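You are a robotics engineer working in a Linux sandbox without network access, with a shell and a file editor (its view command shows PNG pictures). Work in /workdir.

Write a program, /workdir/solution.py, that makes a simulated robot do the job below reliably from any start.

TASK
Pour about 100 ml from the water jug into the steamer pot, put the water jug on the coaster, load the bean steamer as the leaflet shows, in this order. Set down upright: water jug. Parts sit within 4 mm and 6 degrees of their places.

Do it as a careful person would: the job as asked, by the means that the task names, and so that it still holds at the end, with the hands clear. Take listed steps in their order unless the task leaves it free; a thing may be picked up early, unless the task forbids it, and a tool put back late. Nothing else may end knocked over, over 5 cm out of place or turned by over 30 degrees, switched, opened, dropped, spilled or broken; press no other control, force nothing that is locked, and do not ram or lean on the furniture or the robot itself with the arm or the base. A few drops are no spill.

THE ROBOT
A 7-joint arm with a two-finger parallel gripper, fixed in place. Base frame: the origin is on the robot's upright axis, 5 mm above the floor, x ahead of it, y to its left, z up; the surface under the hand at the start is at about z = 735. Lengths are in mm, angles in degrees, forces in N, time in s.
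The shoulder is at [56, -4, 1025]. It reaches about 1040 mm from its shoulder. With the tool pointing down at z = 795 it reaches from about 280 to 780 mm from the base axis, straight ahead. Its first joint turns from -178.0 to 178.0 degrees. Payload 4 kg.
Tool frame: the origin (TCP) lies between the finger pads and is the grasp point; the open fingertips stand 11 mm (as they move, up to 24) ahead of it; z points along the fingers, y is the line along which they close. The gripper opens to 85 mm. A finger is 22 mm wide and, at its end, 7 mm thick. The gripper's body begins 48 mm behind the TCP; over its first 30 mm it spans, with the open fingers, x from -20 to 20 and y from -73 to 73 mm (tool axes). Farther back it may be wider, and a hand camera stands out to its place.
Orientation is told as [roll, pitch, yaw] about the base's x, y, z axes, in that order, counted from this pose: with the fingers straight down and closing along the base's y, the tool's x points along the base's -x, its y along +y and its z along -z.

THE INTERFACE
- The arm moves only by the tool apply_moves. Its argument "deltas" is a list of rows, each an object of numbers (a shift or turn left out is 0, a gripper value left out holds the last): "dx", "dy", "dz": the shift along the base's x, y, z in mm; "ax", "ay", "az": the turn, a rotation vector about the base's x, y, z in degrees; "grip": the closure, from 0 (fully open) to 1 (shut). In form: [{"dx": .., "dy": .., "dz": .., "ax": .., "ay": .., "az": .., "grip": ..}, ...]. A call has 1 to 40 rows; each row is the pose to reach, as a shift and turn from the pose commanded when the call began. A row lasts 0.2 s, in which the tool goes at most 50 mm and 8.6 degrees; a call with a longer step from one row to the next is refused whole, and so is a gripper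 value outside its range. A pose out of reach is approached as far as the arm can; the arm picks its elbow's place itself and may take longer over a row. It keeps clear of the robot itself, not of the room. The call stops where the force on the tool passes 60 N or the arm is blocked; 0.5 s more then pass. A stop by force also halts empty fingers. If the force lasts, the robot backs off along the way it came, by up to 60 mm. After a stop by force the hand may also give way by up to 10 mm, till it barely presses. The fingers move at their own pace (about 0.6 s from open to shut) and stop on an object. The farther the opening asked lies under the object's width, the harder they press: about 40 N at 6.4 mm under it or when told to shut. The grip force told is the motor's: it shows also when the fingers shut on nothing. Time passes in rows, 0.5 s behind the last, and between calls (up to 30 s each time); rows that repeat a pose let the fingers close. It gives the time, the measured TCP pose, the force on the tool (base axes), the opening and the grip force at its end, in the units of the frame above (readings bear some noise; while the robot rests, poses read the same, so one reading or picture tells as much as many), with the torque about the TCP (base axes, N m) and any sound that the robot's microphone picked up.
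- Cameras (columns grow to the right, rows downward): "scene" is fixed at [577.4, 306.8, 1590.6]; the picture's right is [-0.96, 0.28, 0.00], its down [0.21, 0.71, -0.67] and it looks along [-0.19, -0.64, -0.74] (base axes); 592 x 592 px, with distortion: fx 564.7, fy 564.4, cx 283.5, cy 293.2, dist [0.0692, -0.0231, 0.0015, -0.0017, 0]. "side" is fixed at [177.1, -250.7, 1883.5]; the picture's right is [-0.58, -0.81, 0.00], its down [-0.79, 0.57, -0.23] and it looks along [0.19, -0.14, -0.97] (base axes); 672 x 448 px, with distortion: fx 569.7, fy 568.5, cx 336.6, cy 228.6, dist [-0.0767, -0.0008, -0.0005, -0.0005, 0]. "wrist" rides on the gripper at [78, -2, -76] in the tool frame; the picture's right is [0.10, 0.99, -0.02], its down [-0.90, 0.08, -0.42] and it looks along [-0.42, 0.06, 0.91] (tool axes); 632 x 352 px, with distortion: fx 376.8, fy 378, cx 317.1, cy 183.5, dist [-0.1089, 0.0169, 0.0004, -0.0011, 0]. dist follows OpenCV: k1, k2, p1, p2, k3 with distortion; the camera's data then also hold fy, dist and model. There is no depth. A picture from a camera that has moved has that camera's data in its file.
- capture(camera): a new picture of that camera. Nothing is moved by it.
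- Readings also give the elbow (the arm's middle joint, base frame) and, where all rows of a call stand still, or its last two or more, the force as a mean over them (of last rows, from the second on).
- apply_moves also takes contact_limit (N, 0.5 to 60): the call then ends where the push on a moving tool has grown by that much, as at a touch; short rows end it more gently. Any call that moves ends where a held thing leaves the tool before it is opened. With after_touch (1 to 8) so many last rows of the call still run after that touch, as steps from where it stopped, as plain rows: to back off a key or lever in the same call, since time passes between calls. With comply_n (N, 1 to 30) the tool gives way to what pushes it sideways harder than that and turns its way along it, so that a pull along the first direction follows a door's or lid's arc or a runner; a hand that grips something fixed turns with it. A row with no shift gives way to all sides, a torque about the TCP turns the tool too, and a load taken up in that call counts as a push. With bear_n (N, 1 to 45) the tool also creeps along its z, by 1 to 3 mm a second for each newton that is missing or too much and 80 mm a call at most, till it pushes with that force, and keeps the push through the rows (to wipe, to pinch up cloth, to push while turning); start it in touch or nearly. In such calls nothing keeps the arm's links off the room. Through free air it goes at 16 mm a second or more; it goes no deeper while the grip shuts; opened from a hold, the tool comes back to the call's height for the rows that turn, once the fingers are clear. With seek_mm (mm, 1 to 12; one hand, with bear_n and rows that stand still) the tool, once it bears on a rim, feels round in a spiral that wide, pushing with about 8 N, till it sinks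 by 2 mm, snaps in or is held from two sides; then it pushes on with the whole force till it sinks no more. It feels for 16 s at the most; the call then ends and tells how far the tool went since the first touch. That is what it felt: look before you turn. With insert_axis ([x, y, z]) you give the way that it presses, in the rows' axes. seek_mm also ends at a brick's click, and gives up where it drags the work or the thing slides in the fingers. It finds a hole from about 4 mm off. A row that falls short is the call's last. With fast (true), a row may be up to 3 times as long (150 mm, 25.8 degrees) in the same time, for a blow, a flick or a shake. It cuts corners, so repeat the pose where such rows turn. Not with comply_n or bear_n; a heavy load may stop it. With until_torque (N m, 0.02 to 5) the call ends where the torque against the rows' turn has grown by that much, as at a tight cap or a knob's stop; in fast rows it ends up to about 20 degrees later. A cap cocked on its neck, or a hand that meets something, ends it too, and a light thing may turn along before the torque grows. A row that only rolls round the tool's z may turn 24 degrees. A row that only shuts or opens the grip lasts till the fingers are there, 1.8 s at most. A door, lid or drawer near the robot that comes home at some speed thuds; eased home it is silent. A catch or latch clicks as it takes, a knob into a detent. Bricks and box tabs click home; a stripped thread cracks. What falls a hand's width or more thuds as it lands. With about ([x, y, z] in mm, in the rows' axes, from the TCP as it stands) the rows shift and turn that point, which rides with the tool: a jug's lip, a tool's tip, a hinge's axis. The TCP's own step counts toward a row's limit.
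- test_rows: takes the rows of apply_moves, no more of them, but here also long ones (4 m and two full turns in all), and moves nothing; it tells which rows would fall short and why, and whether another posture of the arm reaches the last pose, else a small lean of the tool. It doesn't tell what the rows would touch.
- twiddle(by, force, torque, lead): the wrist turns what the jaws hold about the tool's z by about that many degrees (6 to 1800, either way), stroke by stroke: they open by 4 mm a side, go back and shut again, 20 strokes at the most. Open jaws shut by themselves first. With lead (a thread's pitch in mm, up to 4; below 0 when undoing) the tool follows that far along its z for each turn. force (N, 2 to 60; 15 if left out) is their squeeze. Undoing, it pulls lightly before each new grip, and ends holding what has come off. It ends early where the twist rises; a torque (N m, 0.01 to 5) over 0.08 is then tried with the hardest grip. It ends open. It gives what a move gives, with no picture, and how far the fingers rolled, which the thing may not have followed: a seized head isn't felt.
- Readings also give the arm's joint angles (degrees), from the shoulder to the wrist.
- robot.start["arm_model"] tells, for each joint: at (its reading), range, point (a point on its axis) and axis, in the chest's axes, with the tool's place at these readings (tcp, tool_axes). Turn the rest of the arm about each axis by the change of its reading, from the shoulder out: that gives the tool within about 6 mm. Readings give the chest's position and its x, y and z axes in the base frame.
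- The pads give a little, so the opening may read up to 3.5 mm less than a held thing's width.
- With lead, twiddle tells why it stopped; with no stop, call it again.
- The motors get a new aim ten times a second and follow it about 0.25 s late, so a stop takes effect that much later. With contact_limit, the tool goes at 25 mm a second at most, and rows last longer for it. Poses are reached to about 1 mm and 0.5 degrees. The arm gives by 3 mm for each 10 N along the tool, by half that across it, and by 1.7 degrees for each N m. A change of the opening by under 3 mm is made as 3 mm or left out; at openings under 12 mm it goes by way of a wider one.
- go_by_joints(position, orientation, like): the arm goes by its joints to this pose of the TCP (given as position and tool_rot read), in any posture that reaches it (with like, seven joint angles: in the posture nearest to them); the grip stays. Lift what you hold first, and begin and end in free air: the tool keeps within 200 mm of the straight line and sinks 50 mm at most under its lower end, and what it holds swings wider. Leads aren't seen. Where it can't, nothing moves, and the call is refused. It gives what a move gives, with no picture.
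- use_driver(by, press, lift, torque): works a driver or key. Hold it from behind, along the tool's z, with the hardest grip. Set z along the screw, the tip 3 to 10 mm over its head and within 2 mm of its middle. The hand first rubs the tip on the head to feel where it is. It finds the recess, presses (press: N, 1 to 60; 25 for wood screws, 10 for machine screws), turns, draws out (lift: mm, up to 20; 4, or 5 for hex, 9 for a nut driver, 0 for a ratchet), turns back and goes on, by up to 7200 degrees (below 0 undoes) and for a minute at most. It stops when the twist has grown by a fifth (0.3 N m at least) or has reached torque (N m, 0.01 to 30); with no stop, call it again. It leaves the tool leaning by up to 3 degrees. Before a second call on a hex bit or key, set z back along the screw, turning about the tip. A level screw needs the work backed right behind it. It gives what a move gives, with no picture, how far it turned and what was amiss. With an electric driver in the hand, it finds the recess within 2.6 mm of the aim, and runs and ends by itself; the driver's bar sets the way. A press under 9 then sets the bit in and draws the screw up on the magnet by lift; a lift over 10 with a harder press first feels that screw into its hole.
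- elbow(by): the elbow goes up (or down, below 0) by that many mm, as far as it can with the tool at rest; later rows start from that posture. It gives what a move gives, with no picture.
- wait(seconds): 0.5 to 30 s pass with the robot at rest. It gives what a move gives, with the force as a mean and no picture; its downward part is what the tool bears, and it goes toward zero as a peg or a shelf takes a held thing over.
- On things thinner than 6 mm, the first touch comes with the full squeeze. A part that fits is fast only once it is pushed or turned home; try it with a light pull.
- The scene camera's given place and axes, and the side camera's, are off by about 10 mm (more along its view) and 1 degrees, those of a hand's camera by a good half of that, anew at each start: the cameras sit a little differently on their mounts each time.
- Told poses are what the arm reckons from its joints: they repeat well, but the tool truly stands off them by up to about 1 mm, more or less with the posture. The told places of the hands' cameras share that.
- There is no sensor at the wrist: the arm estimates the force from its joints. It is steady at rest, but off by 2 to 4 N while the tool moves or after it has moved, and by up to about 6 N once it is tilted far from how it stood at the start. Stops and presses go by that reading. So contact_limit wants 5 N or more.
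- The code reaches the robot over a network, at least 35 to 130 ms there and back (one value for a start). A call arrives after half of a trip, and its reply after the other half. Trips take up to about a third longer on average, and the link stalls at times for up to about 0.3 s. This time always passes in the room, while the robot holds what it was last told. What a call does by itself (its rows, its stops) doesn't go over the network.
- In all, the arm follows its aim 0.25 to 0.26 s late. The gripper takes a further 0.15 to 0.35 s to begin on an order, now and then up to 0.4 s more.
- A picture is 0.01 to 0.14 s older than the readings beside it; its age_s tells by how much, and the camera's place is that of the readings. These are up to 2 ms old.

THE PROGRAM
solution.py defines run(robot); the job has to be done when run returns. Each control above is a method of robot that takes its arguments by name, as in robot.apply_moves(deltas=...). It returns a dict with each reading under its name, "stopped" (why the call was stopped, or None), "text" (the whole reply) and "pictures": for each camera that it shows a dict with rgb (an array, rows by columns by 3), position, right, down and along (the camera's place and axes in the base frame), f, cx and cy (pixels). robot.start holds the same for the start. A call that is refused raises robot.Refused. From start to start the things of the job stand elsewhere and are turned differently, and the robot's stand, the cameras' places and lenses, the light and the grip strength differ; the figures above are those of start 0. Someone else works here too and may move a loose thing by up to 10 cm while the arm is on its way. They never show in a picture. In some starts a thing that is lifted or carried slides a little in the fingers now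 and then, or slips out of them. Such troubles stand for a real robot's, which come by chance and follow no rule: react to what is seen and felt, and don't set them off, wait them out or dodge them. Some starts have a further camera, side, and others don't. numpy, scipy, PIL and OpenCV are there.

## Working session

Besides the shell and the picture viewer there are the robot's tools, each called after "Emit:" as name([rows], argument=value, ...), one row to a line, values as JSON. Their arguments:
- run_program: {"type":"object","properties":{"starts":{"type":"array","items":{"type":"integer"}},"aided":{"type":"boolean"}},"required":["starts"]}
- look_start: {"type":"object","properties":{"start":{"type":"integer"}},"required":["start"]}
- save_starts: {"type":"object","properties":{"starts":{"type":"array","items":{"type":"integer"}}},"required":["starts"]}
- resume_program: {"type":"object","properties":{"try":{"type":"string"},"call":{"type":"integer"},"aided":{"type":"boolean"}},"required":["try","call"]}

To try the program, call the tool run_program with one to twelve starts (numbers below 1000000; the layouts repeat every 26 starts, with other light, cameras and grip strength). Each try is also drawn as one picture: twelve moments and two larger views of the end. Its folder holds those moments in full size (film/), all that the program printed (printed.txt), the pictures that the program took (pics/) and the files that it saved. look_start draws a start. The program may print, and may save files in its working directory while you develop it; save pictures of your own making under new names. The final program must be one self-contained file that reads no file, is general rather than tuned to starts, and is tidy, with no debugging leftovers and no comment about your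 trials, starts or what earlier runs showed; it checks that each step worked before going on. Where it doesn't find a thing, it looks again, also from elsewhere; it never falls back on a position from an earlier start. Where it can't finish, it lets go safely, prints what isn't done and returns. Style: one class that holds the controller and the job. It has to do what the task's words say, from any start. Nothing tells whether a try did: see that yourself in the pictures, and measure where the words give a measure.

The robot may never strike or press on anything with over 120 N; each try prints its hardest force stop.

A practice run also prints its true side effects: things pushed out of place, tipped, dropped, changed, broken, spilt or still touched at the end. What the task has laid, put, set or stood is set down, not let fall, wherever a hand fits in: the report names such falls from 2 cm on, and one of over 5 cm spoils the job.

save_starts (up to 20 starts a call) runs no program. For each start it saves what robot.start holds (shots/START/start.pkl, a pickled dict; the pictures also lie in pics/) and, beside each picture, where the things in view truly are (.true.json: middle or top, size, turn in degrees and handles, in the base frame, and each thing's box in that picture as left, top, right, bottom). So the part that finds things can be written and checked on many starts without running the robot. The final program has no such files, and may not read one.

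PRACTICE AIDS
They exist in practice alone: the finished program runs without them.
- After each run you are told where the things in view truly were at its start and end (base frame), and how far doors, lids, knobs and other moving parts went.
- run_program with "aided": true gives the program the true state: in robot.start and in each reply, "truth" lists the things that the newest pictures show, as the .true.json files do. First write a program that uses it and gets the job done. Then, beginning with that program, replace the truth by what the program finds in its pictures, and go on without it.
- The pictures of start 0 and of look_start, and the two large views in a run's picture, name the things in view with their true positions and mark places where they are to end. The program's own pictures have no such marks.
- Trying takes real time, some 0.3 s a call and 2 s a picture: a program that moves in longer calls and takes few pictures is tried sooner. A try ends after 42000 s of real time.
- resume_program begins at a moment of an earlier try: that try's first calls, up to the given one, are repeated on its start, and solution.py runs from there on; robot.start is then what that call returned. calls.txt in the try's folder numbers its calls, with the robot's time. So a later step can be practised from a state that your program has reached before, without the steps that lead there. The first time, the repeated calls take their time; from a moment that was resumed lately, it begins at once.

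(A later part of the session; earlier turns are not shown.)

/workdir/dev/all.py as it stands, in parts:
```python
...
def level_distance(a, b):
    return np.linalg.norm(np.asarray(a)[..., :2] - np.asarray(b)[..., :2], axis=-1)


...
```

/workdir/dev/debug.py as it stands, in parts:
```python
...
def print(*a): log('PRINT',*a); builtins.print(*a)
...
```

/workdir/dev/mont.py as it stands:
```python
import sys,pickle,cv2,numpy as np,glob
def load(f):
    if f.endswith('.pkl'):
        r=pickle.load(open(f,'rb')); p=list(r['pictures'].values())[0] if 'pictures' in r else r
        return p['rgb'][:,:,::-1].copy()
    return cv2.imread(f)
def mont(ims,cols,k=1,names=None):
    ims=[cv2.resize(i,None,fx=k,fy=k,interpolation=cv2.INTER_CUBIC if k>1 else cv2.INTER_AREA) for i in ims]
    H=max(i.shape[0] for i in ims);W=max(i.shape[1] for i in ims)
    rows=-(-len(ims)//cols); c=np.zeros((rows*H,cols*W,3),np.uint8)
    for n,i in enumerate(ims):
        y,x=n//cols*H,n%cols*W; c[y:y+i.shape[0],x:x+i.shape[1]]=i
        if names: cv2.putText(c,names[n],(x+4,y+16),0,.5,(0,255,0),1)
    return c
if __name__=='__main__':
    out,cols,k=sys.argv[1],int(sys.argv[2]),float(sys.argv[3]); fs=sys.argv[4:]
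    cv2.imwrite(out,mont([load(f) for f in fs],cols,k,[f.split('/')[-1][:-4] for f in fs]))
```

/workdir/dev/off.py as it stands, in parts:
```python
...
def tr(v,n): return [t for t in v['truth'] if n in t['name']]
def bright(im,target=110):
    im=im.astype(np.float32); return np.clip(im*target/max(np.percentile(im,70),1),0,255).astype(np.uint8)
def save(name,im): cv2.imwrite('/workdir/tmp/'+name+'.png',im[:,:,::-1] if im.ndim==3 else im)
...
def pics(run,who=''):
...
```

```bash
cd /workdir && cat > dev/moves.py <<'E'
import sys,pickle,glob,numpy as np
for run in sorted(glob.glob('/workdir/runs/'+sys.argv[1])):
    last=None;o=run[-3:]
    for i,m in enumerate(pickle.load(open(run+'/meta.pkl','rb'))[0]):
        for t in m['truth']:
            if sys.argv[2] in t['name']:
                if last and np.linalg.norm(np.subtract(t['centre'],last[0]))>2.5: o+=f" | {last[1]} -> {i+1} {m['who'][:25]} {np.subtract(t['centre'],last[0])}"
                last=(t['centre'],f"{i+1} {m['who'][:25]}")
    print(o)
E
python3 dev/moves.py '011*' pot; dev/lg 011_start30 "pour settle"; dev/lg 011_start35 "pour settle"; dev/lg 011_start27 "grip_jug" | head -9;  dev/lg 011_start12 | sed -n '/===== 5/,$p' | grep -v "inspect_.* \(settle\|fit_basket\)\|choose" | sed -E 's/ t [0-9.]+ .* F / F /'
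```

```text
t12 | 6 calibrate_camera/picture_ -> 7 calibrate_camera/picture_ [ 28. -12.   0.]
t27 | 6 calibrate_camera/picture_ -> 7 calibrate_camera/picture_ [50. 24.  0.]
t30 | 6 calibrate_camera/picture_ -> 7 calibrate_camera/picture_ [-21.  13.   0.] | 7 calibrate_camera/picture_ -> 8 calibrate_camera/picture_ [-50.  33.   0.]
t35
 = pour settle <[589.4 -23.6 737.8] 160.9 q0.09> moved [ 2.3 -0.3 0. ] 0.0
 = pour settle <[589.2 -23.5 737.8] 160.9 q0.08> moved [ 2.1 -0.1 0. ] 0.0
 = pour settle <[587.3 -22.9 737.8] 160.9 q0.07> moved [0. 0.6 0. ] 0.0
 = pour settle <[588.1 -23.3 737.8] 160.9 q0.07> moved [1.1 0. 0. ] 0.0
 = pour settle <[ 594.4 -117.3 741. ] -1.4 q0.10> moved [2.1 1.2 0. ] 0.0
 = pour settle <[ 594.4 -117.1 741. ] -1.4 q0.09> moved [1.7 1.2 0. ] 0.0
 = pour settle <[ 594.7 -116.8 741. ] -1.4 q0.09> moved [2. 1.6 0. ] 0.0
 = pour settle <[ 594. -117.2 741. ] -1.4 q0.09> moved [1.4 1.1 0. ] 0.0
#112 pour/take_jug/turn_jug/grip_jug/take/set_opening t 171.4 [582.1, -370.8, 872.4] [0.5, 49.0, -170.5] F [0.5, 0.9, 2.7] w 85.1 0.1 q [-68, 48, -22, 94, -61, 30, 117] 
#113 pour/take_jug/turn_jug/grip_jug/take/travel/glide t 173.0 [582.2, -370.5, 946.6] [0.5, 48.9, -170.5] F [1.7, 1.8, 0.9] w 85.1 0.0 q [-65, 40, -18, 91, -55, 38, 105] 
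#114 pour/take_jug/turn_jug/grip_jug/take/travel/go_by_joints t 179.3 [611.1, -342.1, 897.2] [-0.1, 66.1, 158.2] F [1.1, 0.7, 0.9] w 85.1 0.1 q [-39, 44, 0, 121, 20, -52, -5] 
#115 pour/take_jug/turn_jug/grip_jug/take/travel/glide t 180.8 [611.0, -341.4, 822.3] [0.0, 66.1, 158.2] F [0.9, 0.7, 1.9] w 85.1 0.1 q [-39, 55, 0, 119, 18, -61, -2] 
#116 PIC29 pour/take_jug/turn_jug/grip_jug/take/snap
#117 pour/take_jug/turn_jug/grip_jug/take/glide t 182.3 [623.0, -347.4, 816.8] [-0.1, 66.1, 158.2] F [-0.9, 1.8, 2.6] w 85.1 0.1 q [-39, 56, 0, 117, 18, -60, -2] 
#118 pour/take_jug/turn_jug/grip_jug/take/glide t 185.6 [661.4, -361.6, 798.8] [0.5, 65.5, 158.8] F [0.1, 0.7, 0.4] w 85.1 0.0 q [-37, 60, 0, 108, 17, -54, -3] 
#119 pour/take_jug/turn_jug/grip_jug/take/set_opening t 186.8 [660.7, -361.8, 798.9] [0.5, 65.5, 158.8] F [0.6, 0.8, 0.4] w 77.2 18.4 q [-37, 60, 0, 108, 17, -54, -3] 
#120 pour/take_jug/turn_jug/grip_jug/take/set_opening t 187.9 [660.7, -361.8, 798.9] [0.5, 65.5, 158.8] F [0.4, 0.5, 0.4] w 85.1 0.1 q [-37, 60, 0, 108, 17, -54, -3] 
===== 5 put in the blue divider call 194
 = inspect_divider blue divider (<[ 557.7 -299.5 784.2] 5.5 q0.78>, view) err [-0.3 0.5 -0.8] 0.5 tilt 0
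 = take blue divider None <[ 557.7 -299.5 784.2] 5.5 q0.78>err [-0.3 0.5 -0.8] 0.5 tilt 0
 = insert_divider fit_basket <[658.1 -95.9 796.2] 5.4 q0.80> 
 = lower -0.20 
 = lower 0.23 
 = press 0.23 
 = lower 0.13 
 = press 0.13 
===== 6 put in the yellow divider call 225
 = inspect_divider yellow divider (<[ 561.3 -341.7 784.2] 5.6 q0.67>, view) err [-0.7 0.3 -0.8] 0.6 tilt 0
 = take yellow divider None <[ 561.3 -341.7 784.2] 5.6 q0.67>err [-0.7 0.3 -0.8] 0.6 tilt 0
 = insert_divider fit_basket <[658.2 -96.3 796.2] 5.3 q0.50> 
 = lower -0.30 
 = lower 0.13 
 = press 0.13 
 = lower 0.13 
 = press 0.13 
===== 7 lay in the first bundle call 256
 = inspect_bundle first bundle (<[ 342.7 -245.8 750.2] 80.6 q0.68>, view) err [-0.3 0.2 2.2] 0.6 tilt 0
 = take first bundle None <[ 342.7 -245.8 747.1] 80.5 q0.58>err [-0.3 0.2 -0.9] 0.5 tilt 0
 = load_bundle settle <[690.6 -57.1 811.5] -36.9 q0.55> moved [0.8 1.2 0. ] 2.9
===== 8 lay in the second bundle call 283
 = inspect_bundle second bundle (<[ 462.5 -223. 750.2] 166.3 q0.65>, view) err [-0.5 0. -5.8] -0.7 tilt 0
 = take second bundle None <[ 462.6 -223. 755. ] 166.4 q0.59>err [-0.4 0. -1. ] -0.6 tilt 0
#303 load_bundle/glide F [0.5, -0.9, 1.1] w 23.2 22.6 q [-15, 54, -11, 62, 3, 73, 56] STOP touch r27
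 = load_bundle settle <[619. -65.4 811.5] 50.4 q0.55> moved [-1.1 -0.8 0. ] 0.1
===== 9 lay in the third bundle call 310
 = inspect_bundle third bundle (<[ 684.2 -225.3 750.2] -0.2 q0.68>, view) err [ 0.2 -0.3 2.2] 0.8 tilt 0
 = take third bundle None <[ 684.2 -225.4 749. ] -0.1 q0.50>err [ 0.2 -0.4 1. ] 0.9 tilt 0
 = free_place third bundle ([610.1 104.7 747.5], 60.50) 
#329 load_bundle/shift_bundle/set_down/lower/glide F [0.7, -0.2, 0.4] w 57.5 16.6 q [11, 57, 9, 69, -15, 63, -28] STOP touch r18
 = lower 1.60 
 = inspect_bundle third bundle (<[610.6 104.3 750.2] 60.5 q0.67>, view) err [-0.4 0.3 2.2] 0.5 tilt 0
 = take third bundle None <[610.7 104.3 746.4] 60.4 q0.59>err [-0.3 0.3 -1.6] 0.4 tilt 0
#350 load_bundle/glide F [-2.0, 0.3, 2.5] w 23.2 25.8 q [-10, 50, -3, 70, 10, 49, 52] STOP touch r27
 = load_bundle settle <[ 697.8 -129. 811.5] 49.0 q0.56> moved [ 1.5 -1.1 0. ] -1.2
===== 10 lay in the fourth bundle call 357
 = inspect_bundle fourth bundle (<[ 773.8 -344.1 750.2] 169.5 q0.68>, view) err [-0.2 0.9 2.2] -0.5 tilt 0
 = take fourth bundle None <[ 773.8 -344.2 746.9] 169.3 q0.68>err [-0.2 0.8 -1.1] -0.7 tilt 0
 = free_place fourth bundle ([610.1 104.7 747.5], 205.81) 
#374 load_bundle/shift_bundle/set_down/lower/glide F [0.3, 0.2, 1.6] w 23.2 26.3 q [1, 44, -8, 104, -5, 11, 25] STOP touch r18
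 = lower -0.58 
 = inspect_bundle fourth bundle (<[611. 104.8 750.2] 26.6 q0.66>, view) err [-0. 0.8 2.2] 0.6 tilt 0
 = take fourth bundle None <[611.1 104.7 746.4] 26.3 q0.60>err [ 0.1 0.7 -1.6] 0.3 tilt 0
#396 load_bundle/glide F [-1.1, 0.2, 0.8] w 23.2 22.6 q [0, 53, 15, 65, -2, 68, -27] STOP touch r27
 = load_bundle settle <[ 625.5 -136.4 811.5] -37.9 q0.57> moved [-1. -2. 0.] 1.8
===== 11 put on the lid call 403
 = inspect_basket basket (<[657.9 -96.1 796.2] 5.6 q0.26>, view) err [-0.1 -0.1 -0.8] -0.4 tilt 0
 = inspect_round lid (<[639.3 340.1 736.2] 0.0 q0.72>, view) err [ 0.3 0.1 -0.8] -6.0 tilt 0
 = take lid None <[639. 340.1 736.2] 0.0 q0.72>err [-0. 0.1 -0.8] -6.0 tilt 0
#425 close_lid/lower/glide F [-0.3, 0.4, -0.3] w 35.6 53.4 q [-8, 46, 1, 60, -1, 72, 1] STOP touch r19
 = lower 1.10 
 = inspect_round lid (<[658.8 -95.3 848.2] 0.0 q0.73>, view) err [-0.2 0.7 -1.8] 33.0 tilt 0
PRINT The water is poured, the jug is on the coaster and the steamer is loaded.
```

```bash
cd /workdir && ls runs/011_start12/film; dev/lg 011_start12 "^#(27[3-9]|28[0-1]|30[1-6])" | sed -E 's/ q \[.*\]//'; cat > tmp/d.py <<'E'
import sys;sys.path.insert(0,'dev')
from off import *
V=pics('011*12','load_bundle/snap|load_bundle/look|close_lid/snap|close_lid/locate/inspect_basket')
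V=[V[i] for i in(0,1,6,7,8,9)]
save('a',mont([bright(v['rgb'],130) for v in V],2,1.1,[v['name'] for v in V]))
for v in pics('011*12','load_bundle|close_lid'): print(v['i'],[(t['centre'],t['yaw'],t['tilt']) for t in tr(v,'bundle') if level_distance(t['centre'],[692,-56])<15],end=' ')
E
python3 tmp/d.py
```

```text
00_0s.png
01_27s.png
02_70s.png
03_96s.png
04_143s.png
05_184s.png
06_260s.png
07_327s.png
08_456s.png
09_561s.png
10_728s.png
11_791s.png
#273 load_bundle/travel/sweep t 494.1 [678.2, -71.5, 950.4] [-11.7, -0.3, 140.1] F [-0.2, -0.1, 0.9] w 23.2 25.2 
#274 load_bundle/travel/glide t 495.5 [678.0, -71.4, 898.0] [-11.6, 0.2, 140.1] F [0.1, 0.5, 0.9] w 23.2 24.8 
#275 PIC53 load_bundle/snap
#276 load_bundle/glide t 501.7 [688.6, -60.1, 829.7] [-11.8, 0.3, 140.1] F [-1.3, 0.2, 5.5] w 23.2 25.0 
#277 load_bundle/release/set_opening t 502.9 [688.3, -61.6, 830.3] [-11.7, 0.5, 140.5] F [-1.5, -0.5, 6.8] w 28.8 0.0 
#278 load_bundle/release/glide t 505.4 [679.2, -69.7, 885.4] [-11.4, 0.2, 140.5] F [-0.7, 0.9, 1.0] w 28.8 0.0 
#279 load_bundle/look/picture_from/travel/glide t 507.0 [679.4, -69.3, 951.6] [-11.4, 0.2, 140.5] F [-0.1, 0.2, 0.5] w 28.8 0.0 
#280 load_bundle/look/picture_from/travel/sweep t 509.3 [637.1, -57.6, 951.5] [0.0, 22.3, 174.8] F [-0.7, 1.5, 0.6] w 28.8 0.0 
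#281 load_bundle/look/picture_from/travel/glide t 510.7 [638.1, -57.1, 900.1] [-0.1, 22.6, 174.4] F [-0.3, 0.9, 0.6] w 28.8 0.1 
#301 load_bundle/travel/glide t 544.6 [633.8, -75.6, 897.5] [-11.5, 0.0, -129.8] F [-1.4, 0.0, 0.7] w 23.2 22.0 
#302 PIC57 load_bundle/snap
#303 load_bundle/glide t 551.0 [623.1, -67.3, 829.5] [-11.6, 0.2, -129.8] F [0.5, -0.9, 1.1] w 23.2 22.6 STOP touch r27
#304 load_bundle/release/set_opening t 552.2 [622.6, -68.1, 830.7] [-11.7, 0.2, -129.8] F [-0.8, -1.1, 2.1] w 28.8 0.5 
#305 load_bundle/release/glide t 554.7 [631.5, -75.6, 888.0] [-11.6, 0.2, -129.8] F [-0.3, 0.5, 0.3] w 28.8 0.1 
#306 load_bundle/look/picture_from/travel/glide t 556.3 [631.9, -75.5, 951.8] [-11.6, 0.2, -129.8] F [-0.3, -0.3, 0.7] w 28.8 0.2 
51 [] 52 [] 53 [] 54 [([691.0, -57.0, 812.0], -37.0, 0)] 55 [([691.0, -57.0, 812.0], -37.0, 0)] 56 [([691.0, -57.0, 812.0], -37.0, 0)] 57 [([691.0, -57.0, 812.0], -37.0, 0)] 58 [([693.0, -56.0, 812.0], -39.0, 0)] 59 [([693.0, -56.0, 812.0], -39.0, 0)] 60 [([693.0, -56.0, 812.0], -39.0, 0)] 61 [([693.0, -56.0, 812.0], -39.0, 0)] 62 [([693.0, -56.0, 812.0], -39.0, 0)] 63 [([693.0, -56.0, 812.0], -39.0, 0)] 64 [([693.0, -57.0, 812.0], -39.0, 0)] 65 [([693.0, -57.0, 812.0], -39.0, 0)] 66 [([693.0, -57.0, 812.0], -39.0, 0)] 67 [([693.0, -57.0, 812.0], -39.0, 0)] 68 [([693.0, -57.0, 812.0], -39.0, 0)] 69 [([693.0, -57.0, 812.0], -39.0, 0)] 70 [([693.0, -56.0, 812.0], -40.0, 0)] 71 [([693.0, -56.0, 812.0], -40.0, 0)] 72 [([693.0, -56.0, 812.0], -40.0, 0)] 73 [([693.0, -56.0, 812.0], -40.0, 0)] 74 [([693.0, -56.0, 812.0], -40.0, 0)] 75 [([693.0, -56.0, 812.0], -40.0, 0)] 
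```

View /workdir/tmp/a.png

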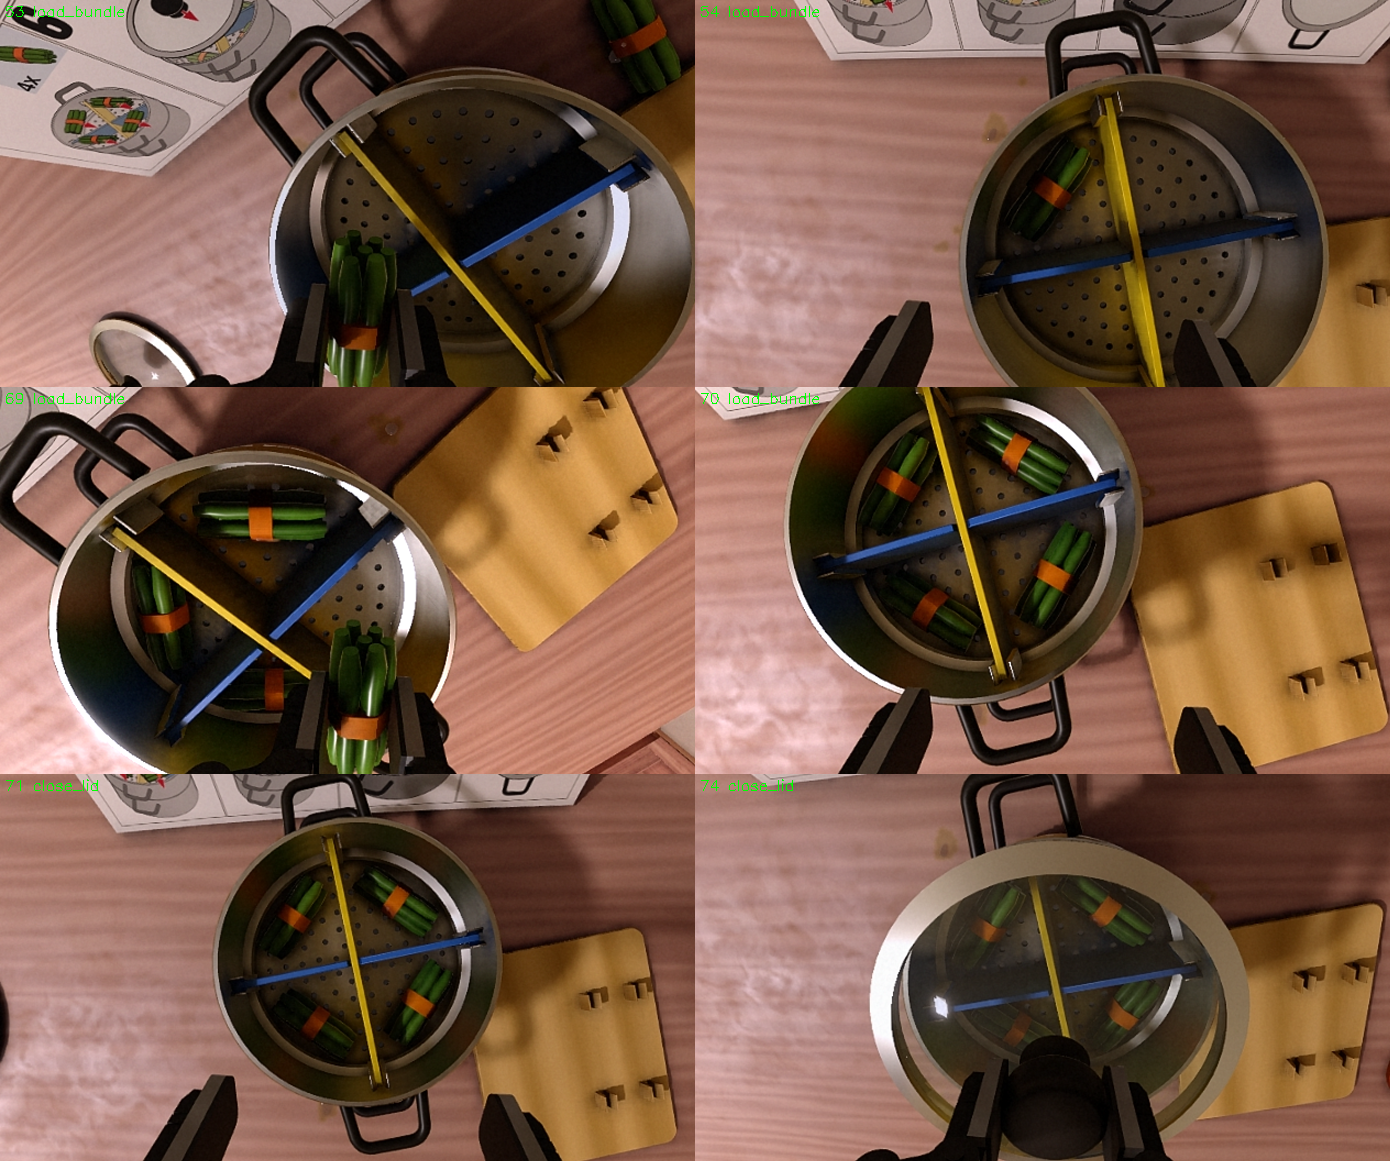

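```bash
cd /workdir && wc -l dev/*.py && cat dev/core.py dev/vision.py
```

```text
    32 dev/aidhead.py
  1376 dev/all.py
    46 dev/base0.py
    51 dev/base1.py
     7 dev/build.py
   124 dev/core.py
    65 dev/debug.py
    13 dev/ed.py
    87 dev/grasps.py
   350 dev/job.py
   155 dev/looks.py
    17 dev/mont.py
   231 dev/motion.py
   106 dev/motion_old.py
     9 dev/moves.py
    42 dev/off.py
    27 dev/run1.py
    36 dev/run2.py
    45 dev/run3.py
    23 dev/run4.py
    28 dev/run5.py
    10 dev/run6.py
   330 dev/things.py
    99 dev/vision.py
  3309 total
from collections import namedtuple
from contextlib import suppress
from functools import partial

import cv2
import numpy as np
from scipy import ndimage, optimize
from scipy.spatial import cKDTree
from scipy.spatial.transform import Rotation

UP = np.array([0.0, 0.0, 1.0])
TOOL_DOWN = np.diag([-1.0, 1.0, -1.0])
HOLE_RINGS = ((14, 8), (26, 12), (38, 20), (50, 24), (62, 32))

JUG_HEIGHT, LIP_RADIUS = 95.0, 41.0
BUNDLE_HEIGHT = 11.3
SIDE_PITCH = 66.0
HOVER = 60.0
PORTION = 100.0

Sighting = namedtuple("Sighting", "middle yaw quality")
Grasp = namedtuple("Grasp", "position axes opening squeeze width")


# ---------------------------------------------------------------- geometry

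def turn(vector):
    """Rotation matrix of a rotation vector in degrees."""
    return cv2.Rodrigues(np.radians(np.asarray(vector, float)))[0]


def turn_vector(matrix):
    return Rotation.from_matrix(matrix).as_rotvec(degrees=True)


def heading(angle):
    """Level unit vectors at these angles from the base's x."""
    angle = np.radians(angle)
    return np.stack([np.cos(angle), np.sin(angle), np.zeros_like(angle)], -1)


def bearing(vector):
    return float(np.degrees(np.arctan2(vector[1], vector[0])))


def wrap(angle, period=360.0):
    return (angle + period / 2) % period - period / 2


def at_height(point, z):
    return np.array([point[0], point[1], z], float)


def level_distance(a, b):
    return np.linalg.norm(np.asarray(a)[..., :2] - np.asarray(b)[..., :2], axis=-1)


def tool_axes(yaw, pitch=0.0, roll=0.0):
    """Tool pointing down with its x (the camera's side) at yaw; pitch swings the fingers toward x, roll about x."""
    return turn([0, 0, yaw]) @ turn([0, -pitch, 0]) @ turn([roll, 0, 0]) @ np.diag([1.0, -1.0, -1.0])


def pose_of(reading):
    rotation = Rotation.from_euler("xyz", reading["tool_rot"], degrees=True).as_matrix()
    return np.array(reading["position"], float), rotation @ TOOL_DOWN


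# ---------------------------------------------------------------- cameras

def make_view(picture, pose=None, opening=85.0):
    """A picture with its camera's data; pose and opening are the hand's, for the wrist camera."""
    rgb = np.ascontiguousarray(picture["rgb"])
    return {"rgb": rgb, "tone": np.log(cv2.GaussianBlur(rgb.astype(np.float32), (0, 0), 0.6) + 12),
            "pose": pose, "opening": opening,
            "origin": np.array(picture["position"], float),
            "axes": np.stack([picture["right"], picture["down"], picture["along"]], 1).astype(float),
            "lens": np.array([[picture["f"], 0, picture["cx"]], [0, picture.get("fy", picture["f"]), picture["cy"]],
                              [0, 0, 1.0]]),
            "dist": np.array(picture.get("dist", np.zeros(5)), float)}


def project(view, points):
    """Pixels of base-frame points; those far outside the field come out far outside the picture."""
    local = (np.asarray(points, float) - view["origin"]) @ view["axes"]
    depth = np.maximum(local[..., 2], 1e-3)
    x, y = local[..., 0] / depth, local[..., 1] / depth
    k1, k2, p1, p2, k3 = view["dist"]
    r2 = np.minimum(x * x + y * y, 2.5)
    near = r2 < 2.5
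    radial = 1 + r2 * (k1 + r2 * (k2 + r2 * k3))
    u = x * radial + near * (2 * p1 * x * y + p2 * (r2 + 2 * x * x))
    v = y * radial + near * (p1 * (r2 + 2 * y * y) + 2 * p2 * x * y)
    lens = view["lens"]
    return np.stack([u * lens[0, 0] + lens[0, 2], v * lens[1, 1] + lens[1, 2]], -1)


def camera_rays(view, pixels):
    """Unit rays through pixels, in the camera's axes."""
    flat = cv2.undistortPointsIter(np.asarray(pixels, float).reshape(-1, 1, 2), view["lens"], view["dist"],
                                   None, None, (cv2.TERM_CRITERIA_COUNT, 20, 0))[:, 0]
    rays = np.column_stack([flat, np.ones(len(flat))])
    return rays / np.linalg.norm(rays, axis=1, keepdims=True)


def on_plane(view, pixels, z):
    """Where the rays through pixels meet the level plane at z."""
    rays = camera_rays(view, pixels) @ view["axes"].T
    return view["origin"] + rays * ((z - view["origin"][2]) / rays[:, 2])[:, None]


def sample(image, pixels):
    """Bilinear values of an image at pixels of any shape; zero outside."""
    flat = np.clip(pixels.reshape(-1, 2), -10, 5000).astype(np.float32)
    count = len(flat)
    flat = np.resize(flat, (-(-count // 1024), 1024, 2))
    values = cv2.remap(image, flat, None, cv2.INTER_LINEAR)
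    return values.reshape((-1,) + image.shape[2:])[:count].reshape(pixels.shape[:-1] + image.shape[2:])


def eased(seconds):
    """Shares of a way, one to a row, that take about that long at full pace and ease in and out."""
    count = max(int(np.ceil(seconds / 0.2)), 1)
    pace = np.r_[0.33, 0.67, np.ones(max(count - 2, 0)), 0.67, 0.33] if count > 1 else np.array([0.6, 0.4])
    return np.cumsum(pace) / pace.sum()


# ---------------------------------------------------------------- the basket's holes

def hole_pattern():
    return np.vstack([radius * heading((np.arange(count) + 0.5) * 360 / count) for radius, count in HOLE_RINGS])


def dark_dots(view, sigma):
    """Pixels of small round dark spots."""
    image = cv2.GaussianBlur(np.log(view["rgb"].astype(np.float32).mean(2) + 20), (0, 0), sigma)
    xx, yy, xy = (cv2.Sobel(image, -1, *order) / 4 for order in ((2, 0), (0, 2), (1, 1)))
    mean, spread = (xx + yy) / 2, np.hypot((xx - yy) / 2, xy)
    roundness = (mean - spread) * sigma ** 2
    peaks = (roundness == cv2.dilate(roundness, np.ones((5, 5)))) & (roundness > 0.02) & (spread < 0.6 * mean)
    y, x = np.nonzero(peaks[2:-2, 2:-2])
    y, x = y + 2, x + 2
    shifts = [(after - before) / 2 / np.maximum(2 * mean[y, x] - after - before, 1e-9)
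              for before, after in ((mean[y, x - 1], mean[y, x + 1]), (mean[y - 1, x], mean[y + 1, x]))]
    return np.column_stack([x, y]) + np.clip(np.column_stack(shifts), -1, 1)


def match_holes(view, z, near=None, reach=130.0, least=30):
    """The holes of a basket floor at about height z, as points of the pattern and their pixels; or None."""
    scale = view["lens"][0, 0] / (view["origin"][2] - z)
    pixels = dark_dots(view, float(np.clip(1.05 * scale, 1.0, 3.0)))
    if len(pixels) < least:
        return None
    dots = on_plane(view, pixels, z)[:, :2]
    keep = level_distance(dots, view["origin"]) < 600 if near is None else level_distance(dots, near) < reach + 65
    keep &= cKDTree(dots).query(dots, 2)[0][:, 1] > 7
    pixels, dots = pixels[keep], dots[keep]
    if len(dots) < least:
        return None
    corner = dots.min(0) - 70
    marks = np.zeros((dots.max(0) - corner + 70).astype(int), np.float32)
    marks[tuple(np.round(dots - corner).astype(int).T)] = 1
    tree, pattern, guesses = cKDTree(dots), hole_pattern(), []
    turned = np.array([(pattern @ turn([0, 0, yaw]).T)[:, :2] for yaw in np.arange(0, 90, 1.5)])
    for size in (0.94, 0.97, 1.0, 1.03, 1.06):
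        radius = np.hypot(*np.mgrid[-75:76, -75:76]) / size
        rings = sum(np.exp(-0.5 * ((radius - ring) / 1.8) ** 2) for ring, _ in HOLE_RINGS) - 0.35 * (radius < 70)
        votes = cv2.filter2D(marks, -1, rings.astype(np.float32))
        peaks = np.argwhere(votes == cv2.dilate(votes, np.ones((9, 9))))
        guesses += [size * turned + corner + peak for peak in peaks[np.argsort(-votes[tuple(peaks.T)])[:2]]]
    guesses = np.concatenate(guesses)
    guess = guesses[np.minimum(tree.query(guesses)[0], 4).sum(1).argmin()]
    for limit in (3.5, 2.5, 1.5, 1.0, 0.7):
        distance, index = tree.query(guess)
        good = distance < limit
        if good.sum() < least:
            return None
        warp = cv2.findHomography(pattern[good, :2], dots[index[good]])[0]
        if warp is None:
            return None
        guess = cv2.perspectiveTransform(pattern[None, :, :2].copy(), warp)[0]
    return pattern[good], pixels[index[good]]


def level_pattern(view, holes, z):
    """Middle and yaw of matched holes, for a level floor at height z."""
    pattern, seen = holes[0], on_plane(view, holes[1], z)
    a, b = pattern - pattern.mean(0), seen - seen.mean(0)
    yaw = bearing([(a * b).sum(), np.cross(a, b)[:, 2].sum()])
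    return seen.mean(0) - turn([0, 0, yaw]) @ pattern.mean(0), yaw


def pattern_pose(view, holes, z):
    """Middle and axes of matched holes, for a floor that may lean."""
    middle, yaw = level_pattern(view, holes, z)

    def error(x):
        return (project(view, holes[0] @ (turn(x[3:]) @ turn([0, 0, yaw])).T + middle + x[:3]) - holes[1]).ravel()

    x = optimize.least_squares(error, np.zeros(6), loss="soft_l1", f_scale=0.3).x
    return middle + x[:3], turn(x[3:]) @ turn([0, 0, yaw])


def remounted(view, error):
    """A wrist view with its camera shifted (tool axes) and turned (camera axes) by a mounting error."""
    return {**view, "origin": view["origin"] + view["pose"][1] @ error[:3], "axes": view["axes"] @ turn(error[3:6])}


def calibrate(sightings, z):
    """From (view, holes) pairs of one basket: the mounting error, the floor's middle and each view's misfit."""
    middle, yaw = level_pattern(*sightings[0], z)
    patterns = [holes[0] @ turn([0, 0, 90 * round((level_pattern(view, holes, z)[1] - yaw) / 90)]).T
                for view, holes in sightings]
    mount_spread, arm_spread = np.array([5, 5, 5, 0.7, 0.7, 0.7]), np.array([0.4, 0.4, 0.4, 0.05, 0.05, 0.05])

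    def error(x):
        parts = [x[:6] / mount_spread, x[10:]]
        for (view, holes), pattern, slack in zip(sightings, patterns, x[10:].reshape(-1, 6)):
            points = pattern @ turn([0, 0, yaw + x[9]]).T + middle + x[6:9]
            parts.append((project(remounted(view, x[:6] + slack * arm_spread), points) - holes[1]).ravel() / 0.3)
        return np.concatenate(parts)

    x = optimize.least_squares(error, np.zeros(10 + 6 * len(sightings)), method="lm").x
    return x[:6], middle + x[6:9], np.linalg.norm(x[10:].reshape(-1, 6), axis=1)
```

```bash
cd /workdir && cat dev/things.py
```

```text
# ---------------------------------------------------------------- outlines

def clear_of_hand(view):
    """Picture of ones, with zeros at the border and where the fingers are."""
    if "clear" not in view:
        clear = np.zeros(view["rgb"].shape[:2], np.float32)
        clear[2:-2, 2:-2] = 1
        if view["pose"] is not None:
            position, axes = view["pose"]
            half, tip = view["opening"] / 2, np.interp(view["opening"], [28, 60, 85], [25, 21, 14])
            finger = [(13, half - 2, tip), (13, half + 11, tip), (14, half - 2, tip - 40), (15, half + 18, tip - 45)]
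            link = finger[2:] + [(21, 8, -55), (21, 30 + half, -55)]
            for side in (1, -1):
                for part in (finger, link):
                    corners = np.array([(sign * x, side * y, z) for x, y, z in part for sign in (1, -1)])
                    pixels = project(view, position + corners @ axes.T).astype(np.int32)
                    cv2.fillConvexPoly(clear, cv2.convexHull(pixels), 0)
        view["clear"] = clear
    return view["clear"]


def level_grid(middle, half, step):
    """Points of a level square round a middle; rows run along y, columns along x."""
    ticks = np.arange(-int(half / step), int(half / step) + 1) * step
    x, y = np.meshgrid(ticks, ticks)
    return np.stack([x, y, np.zeros_like(x)], -1) + middle


def seen_at(view, points):
    """Log colours of points, and whether they are in sight."""
    pixels = project(view, points)
    return sample(view["tone"], pixels), sample(clear_of_hand(view), pixels) > 0.99


def correlate(image, kernel):
    return cv2.filter2D(image.astype(np.float32), -1, kernel.astype(np.float32), borderType=cv2.BORDER_CONSTANT)


def ring_score(views, grid, radius):
    """For each grid point as a middle, how much of a level circle is followed by edges."""
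    step = grid[0, 1, 0] - grid[0, 0, 0]
    offsets = level_grid(np.zeros(3), radius + 4 * step, step)
    angle = np.arctan2(offsets[..., 1], offsets[..., 0])
    ring = np.exp(-0.5 * ((np.linalg.norm(offsets, axis=-1) - radius) / step) ** 2)
    ring /= ring.sum()
    total = shown = 0.0
    for view in views:
        tone, clear = seen_at(view, grid)
        clear = ndimage.binary_erosion(clear, np.ones((3, 3)))
        gx, gy = cv2.Sobel(tone, -1, 1, 0) / 8, cv2.Sobel(tone, -1, 0, 1) / 8
        weight = clear / ((gx * gx + gy * gy).sum(2) + 0.003)
        total += correlate((gx * gx - gy * gy).sum(2) * weight, ring * np.cos(2 * angle))
        total += correlate((2 * gx * gy).sum(2) * weight, ring * np.sin(2 * angle))
        shown += correlate(clear, ring)
    return total / np.maximum(shown, 0.9)


def disc_contrast(views, grid, radius, mix):
    """For each grid point as a middle, by how much a mix of log colours is higher in a disc than round it."""
    step = grid[0, 1, 0] - grid[0, 0, 0]
    distance = np.linalg.norm(level_grid(np.zeros(3), radius + 12, step), axis=-1)
    total = shown = 0.0
    for view in views:
        tone, clear = seen_at(view, grid)
        total, shown = total + (tone @ np.array(mix)) * clear, shown + clear
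    means, enough = [], True
    for area in (distance < radius - 2, np.abs(distance - radius - 8) < 4):
        share = correlate(shown, area / area.sum())
        means.append(correlate(total, area / area.sum()) / np.maximum(share, 1e-3))
        enough &= share > 0.5
    return (means[0] - means[1]) * enough


def best_places(score, grid, least, apart=30.0):
    """The grid points where a score peaks above a least value, the best first."""
    size = 2 * int(apart / (grid[0, 1, 0] - grid[0, 0, 0])) + 1
    peaks = (score == ndimage.maximum_filter(score, size)) & (score > least)
    return list(grid[peaks][np.argsort(-score[peaks])])


def soften(step):
    return step / (np.abs(step) + 0.3)


def edges(points, outward, mix=(0, 0, 0)):
    """Part of a model: at each point, a mix of log colours falls outward. With no mix, any change counts."""
    points, outward, mix = np.broadcast_arrays(np.array(points, float), outward, mix)
    return np.stack([points - outward, points + outward, mix], 1)


def lines(points, across, mix):
    """Part of a model: at each point, a mix of log colours is higher than on both sides."""
    half = np.array(across) / 2
    return np.vstack([edges(points + half, half, mix), edges(points - half, -half, mix)])


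def mirrored(*parts):
    """A model made of a quarter and its mirror images in x and y."""
    quarter = np.vstack(parts)
    return np.vstack([quarter * [[x, y, 1], [x, y, 1], [1, 1, 1]] for x in (1, -1) for y in (1, -1)])


def agreement(views, model, middle, axes, least_shown=0.5):
    """How well, from 0 to 1, the views show a model in a pose."""
    points, mix = model[:, :2] @ axes.T + middle, model[:, 2]
    total = shown = 0.0
    for view in views:
        tone, clear = seen_at(view, points)
        change, clear = tone[:, 0] - tone[:, 1], clear.all(1)
        step = np.where(mix.any(1), (change * mix).sum(1), np.linalg.norm(change, axis=1))
        total, shown = total + soften(step[clear]).sum(), shown + clear.sum()
    return total / max(shown, least_shown * len(model))


def climb(score, start, steps):
    """The nearest peak of a score, and its height."""
    start = np.asarray(start, float)
    for share in (1.0, 0.4):
        simplex = np.vstack([start, start + share * np.diag(np.broadcast_to(steps, start.shape))])
        found = optimize.minimize(lambda x: -score(x), start, method="Nelder-Mead",
                                  options={"initial_simplex": simplex, "xatol": 0.05, "fatol": 1e-3})
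        start = found.x
    return start, -found.fun


def settle(views, model, middle, yaw=0.0, free="xy"):
    """Fit an upright model from a rough pose; free names what may change of x, y, z and the angle a."""
    moves = np.eye(4)[["xyza".index(name) for name in free]]

    def score(x, shape):
        change = x @ moves
        return agreement(views, shape, middle + change[:3], turn([0, 0, yaw + change[3]]))

    wide = edges(model[:, :2].mean(1), model[:, 1] - model[:, 0], model[:, 2])
    x, _ = climb(lambda x: score(x, wide), np.zeros(len(free)), 2.0)
    x, quality = climb(lambda x: score(x, model), x, 0.7)
    return Sighting(middle + (x @ moves)[:3], yaw + (x @ moves)[3], quality)


def confirmed(view, model, thing):
    """A thing as it was seen before, if a new view still shows it there; or None."""
    seen = settle([view], model, thing.middle, thing.yaw)
    return thing if seen.quality > 0.15 and level_distance(seen.middle, thing.middle) < 4 else None


def best_yaw(views, model, middle, yaws):
    return max(yaws, key=lambda yaw: agreement(views, model, middle, turn([0, 0, yaw])))


# ---------------------------------------------------------------- the things

AROUND = heading(np.arange(0.0, 360.0, 4.0))
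LIGHT, DARK = np.full(3, 1 / 3), np.full(3, -1 / 3)
RED, GREEN, BLUE, YELLOW = (1, -1, 0), (-1, 1, 0), (-0.8, 0, 1), (0, 1, -0.7)
DIVIDERS = {"blue divider": BLUE, "yellow divider": YELLOW}
BUNDLES = ("first bundle", "second bundle", "third bundle", "fourth bundle")


def handles_model(height):
    return mirrored(lines([(x, 22.3, height) for x in range(88, 106, 2)], (0, 4.5, 0), DARK),
                    lines([(112, y, height) for y in range(2, 16, 3)], (4.5, 0, 0), DARK))


def divider_model(colour):
    """The top edge of a divider, about its middle."""
    return mirrored(edges([(x, 2, 0) for x in range(6, 76, 4)], (0, 0.9, 0), colour),
                    edges([(77, y, 0) for y in np.linspace(0, 0.9, 4)], (1.2, 0, 0), colour))


def jug_model():
    angle = np.arange(-180.0, 180.0, 4.0)
    radius = 39 + 7.3 * np.exp(-((180 - np.abs(angle)) / 21) ** 2)
    handle = np.vstack([edges([(x, side * 10.3, 85) for x in range(45, 66)], (0, side, 0), BLUE) for side in (1, -1)])
    return np.vstack([lines(radius[:, None] * heading(angle) + 93.5 * UP, 2 * heading(angle), BLUE), handle])


POT_RIM = lines(80 * AROUND + 69.5 * UP, 2.5 * AROUND, LIGHT)
POT = np.vstack([POT_RIM, handles_model(56)])
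BASKET_HANDLES = handles_model(46)
LID = np.vstack([edges(17.5 * AROUND + 55.5 * UP, AROUND), edges(72 * AROUND + 12 * UP, AROUND),
                 edges(83.3 * AROUND + 8 * UP, AROUND)])
COASTER = edges(48 * AROUND + 5 * UP, 1.2 * AROUND, RED)
JUG = jug_model()
BUNDLE = mirrored(edges([(5.2, y, np.sqrt(144 - y * y)) for y in np.arange(0.5, 9)], (-1.2, 0, 0), GREEN),
                  edges([(x, 11.9, 0) for x in range(8, 25, 2)], (0, 1.2, 0), GREEN),
                  edges([(29, y, 4) for y in (2, 6)], (2, 0, 0), GREEN))


def pot_places(views, grid):
    return best_places(ring_score(views, grid + 70 * UP, 80.5), grid, 0.5)


def lid_places(views, grid):
    knob = np.clip(disc_contrast(views, grid + 54 * UP, 17, DARK), -0.2, 0.6)
    rings = ring_score(views, grid + 8 * UP, 83.3) + ring_score(views, grid + 12 * UP, 72)
    return best_places(rings + knob, grid, 1.0)


def coaster_places(views, grid):
    red = np.minimum(disc_contrast(views, grid + 6 * UP, 48, RED), 0.4)
    return best_places(ring_score(views, grid + 6 * UP, 48) + red, grid, 0.6)


def jug_places(views, grid):
    blue = np.minimum(disc_contrast(views, grid + 70 * UP, 40, (-1, 0, 1)), 0.4)
    return best_places(ring_score(views, grid + 95 * UP, 39.5) + blue, grid, 0.5)


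def fit_pot(views, place):
    rim = settle(views, POT_RIM, place)
    return settle(views, POT, rim.middle, best_yaw(views, POT, rim.middle, range(0, 180, 2)), "xya")


def fit_lid(views, place):
    return settle(views, LID, place)


def fit_coaster(views, place):
    return settle(views, COASTER, place)


def fit_jug(views, place):
    fits = [settle(views, JUG, place, best_yaw(views, JUG, place, range(first, first + 90, 2)), "xya")
            for first in range(0, 360, 90)]
    best = max(fits, key=lambda fit: fit.quality)
    return settle(views, JUG, best.middle, best_yaw(views, JUG, best.middle, range(360)), "xya")


ROUND_THINGS = {"pot": (pot_places, fit_pot, 95, 0.4), "lid": (lid_places, fit_lid, 40, 0.55),
                "coaster": (coaster_places, fit_coaster, 20, 0.3), "jug": (jug_places, fit_jug, 50, 0.22)}


def fit_basket(view, foot, reach=130.0, near_yaw=None):
    """The basket's foot and the yaw of its handles, where its foot is near a place; or None."""
    holes = match_holes(view, foot[2] + 4, foot, reach, least=20)
    if holes is None:
        return None
    middle, yaw = level_pattern(view, holes, foot[2] + 4)
    middle = middle - 4 * UP
    if near_yaw is None:
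        near_yaw = best_yaw([view], BASKET_HANDLES, middle, (yaw, yaw + 90))
    return Sighting(middle, near_yaw + wrap(yaw - near_yaw, 90), len(holes[0]) / len(hole_pattern()))


def find_divider(views, grid, colour):
    """The likeliest top edge of a divider of a colour, at the grid's height."""
    step, size = grid[0, 1, 0] - grid[0, 0, 0], len(grid)
    sights = [seen_at(view, grid) for view in views]
    maps = [np.where(clear, tone @ np.array(colour), np.nan).astype(np.float32) for tone, clear in sights]
    best = Sighting(grid[0, 0], 0.0, -1.0)
    for yaw in np.arange(0.0, 180.0, 2.5):
        warp = cv2.getRotationMatrix2D((size // 2, size // 2), yaw, 1.0)
        total = shown = 0.0
        for image in maps:
            image = cv2.warpAffine(image, warp, (size, size), borderValue=np.nan)
            for gap in (round(6 / step), round(14 / step)):
                ridge = image - np.maximum(np.roll(image, gap, 0), np.roll(image, -gap, 0))
                total, shown = total + np.nan_to_num(soften(ridge)), shown + np.isfinite(ridge)
        ridge = (total / np.maximum(shown, 1)).astype(np.float32)
        score = 2 * cv2.blur(ridge, (round(154 / step) | 1, 1)) - 1.2 * cv2.blur(ridge, (round(185 / step) | 1, 1))
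        _, quality, _, pixel = cv2.minMaxLoc(score)
        if quality > best.quality:
            x, y = cv2.invertAffineTransform(warp) @ [*pixel, 1]
            best = Sighting(grid[0, 0] + [x * step, y * step, 0], yaw, quality)
    return best


def find_bundles(views, grid):
    """The bundles whose middles lie at about the grid's height, the clearest first."""
    step = grid[0, 1, 0] - grid[0, 0, 0]
    total = shown = 0.0
    for view in views:
        tone, clear = seen_at(view, grid + 6 * UP)
        weight = clear * np.exp(-level_distance(grid, view["origin"]) / 60)
        total, shown = total + weight * (tone @ np.array(GREEN)), shown + weight
    green = np.where(shown > 0, total / np.maximum(shown, 1e-30), -0.2).astype(np.float32)
    green = cv2.GaussianBlur(green, (0, 0), 2 / step)

    def beside(yaw, along, across):
        x, y, _ = np.round((along * heading(yaw) + across * heading(yaw + 90)) / step).astype(int)
        return np.roll(green, (-y, -x), (0, 1))

    yaws, scores = np.arange(0.0, 180.0, 10.0), []
    for yaw in yaws:
        beans = np.minimum(*(np.mean([beside(yaw, end * x, y) for x in (12, 22) for y in (-6, 6)], 0)
                             for end in (1, -1)))
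        band = np.maximum(beside(yaw, 0, 5), beside(yaw, 0, -5))
        ground = np.mean([beside(yaw, x, y) for x in (-16, 16) for y in (-19, 19)], 0)
        scores.append(np.minimum(np.minimum((beans - band) / 2, beans - ground), beans + 0.12))
    score, found = np.max(scores, 0), []
    for place in best_places(score, grid, 0.1, apart=16.0):
        row, column = np.round((place - grid[0, 0])[1::-1] / step).astype(int)
        found.append(Sighting(place, yaws[np.argmax([s[row, column] for s in scores])], score[row, column]))
    return found


def refit_bundle(views, bundle):
    """A bundle's place and height from two views, if both show it there."""
    fit = max((settle(views, BUNDLE, bundle.middle + rise * UP, bundle.yaw, "xyza") for rise in (-3, 5)),
              key=lambda fit: fit.quality)
    return fit._replace(quality=min(agreement([view], BUNDLE, fit.middle, turn([0, 0, fit.yaw])) for view in views))


# ---------------------------------------------------------------- the water

def jug_radius(height):
    return 31.05 + 0.07 * height


def water_volume(level):
    """Millilitres in the upright jug at a level over its foot."""
    return np.pi * (jug_radius(level) ** 3 - jug_radius(2.5) ** 3) / (3 * 0.07) / 1000


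def water_level(views, foot, lowest=8.0):
    """The height of the water's dark edge over the jug's foot, and how clear it is."""
    levels = np.arange(lowest, 80.0, 0.25)
    scores = [agreement(views, lines((jug_radius(level) - 1.2) * AROUND + level * UP, 1.3 * AROUND, DARK), foot,
                        np.eye(3)) for level in levels]
    return levels[np.argmax(scores)], max(scores)


def volume_kept(tilt):
    """Millilitres that stay in the jug when it is tipped over its spout by so many degrees."""
    height = np.arange(2.75, JUG_HEIGHT, 0.5)
    radius = jug_radius(height)
    edge = np.clip((LIP_RADIUS - (JUG_HEIGHT - height) / np.tan(np.radians(tilt))) / radius, -1, 1)
    return np.sum(radius ** 2 * (np.arccos(edge) - edge * np.sqrt(1 - edge ** 2))) * 0.5 / 1000
```

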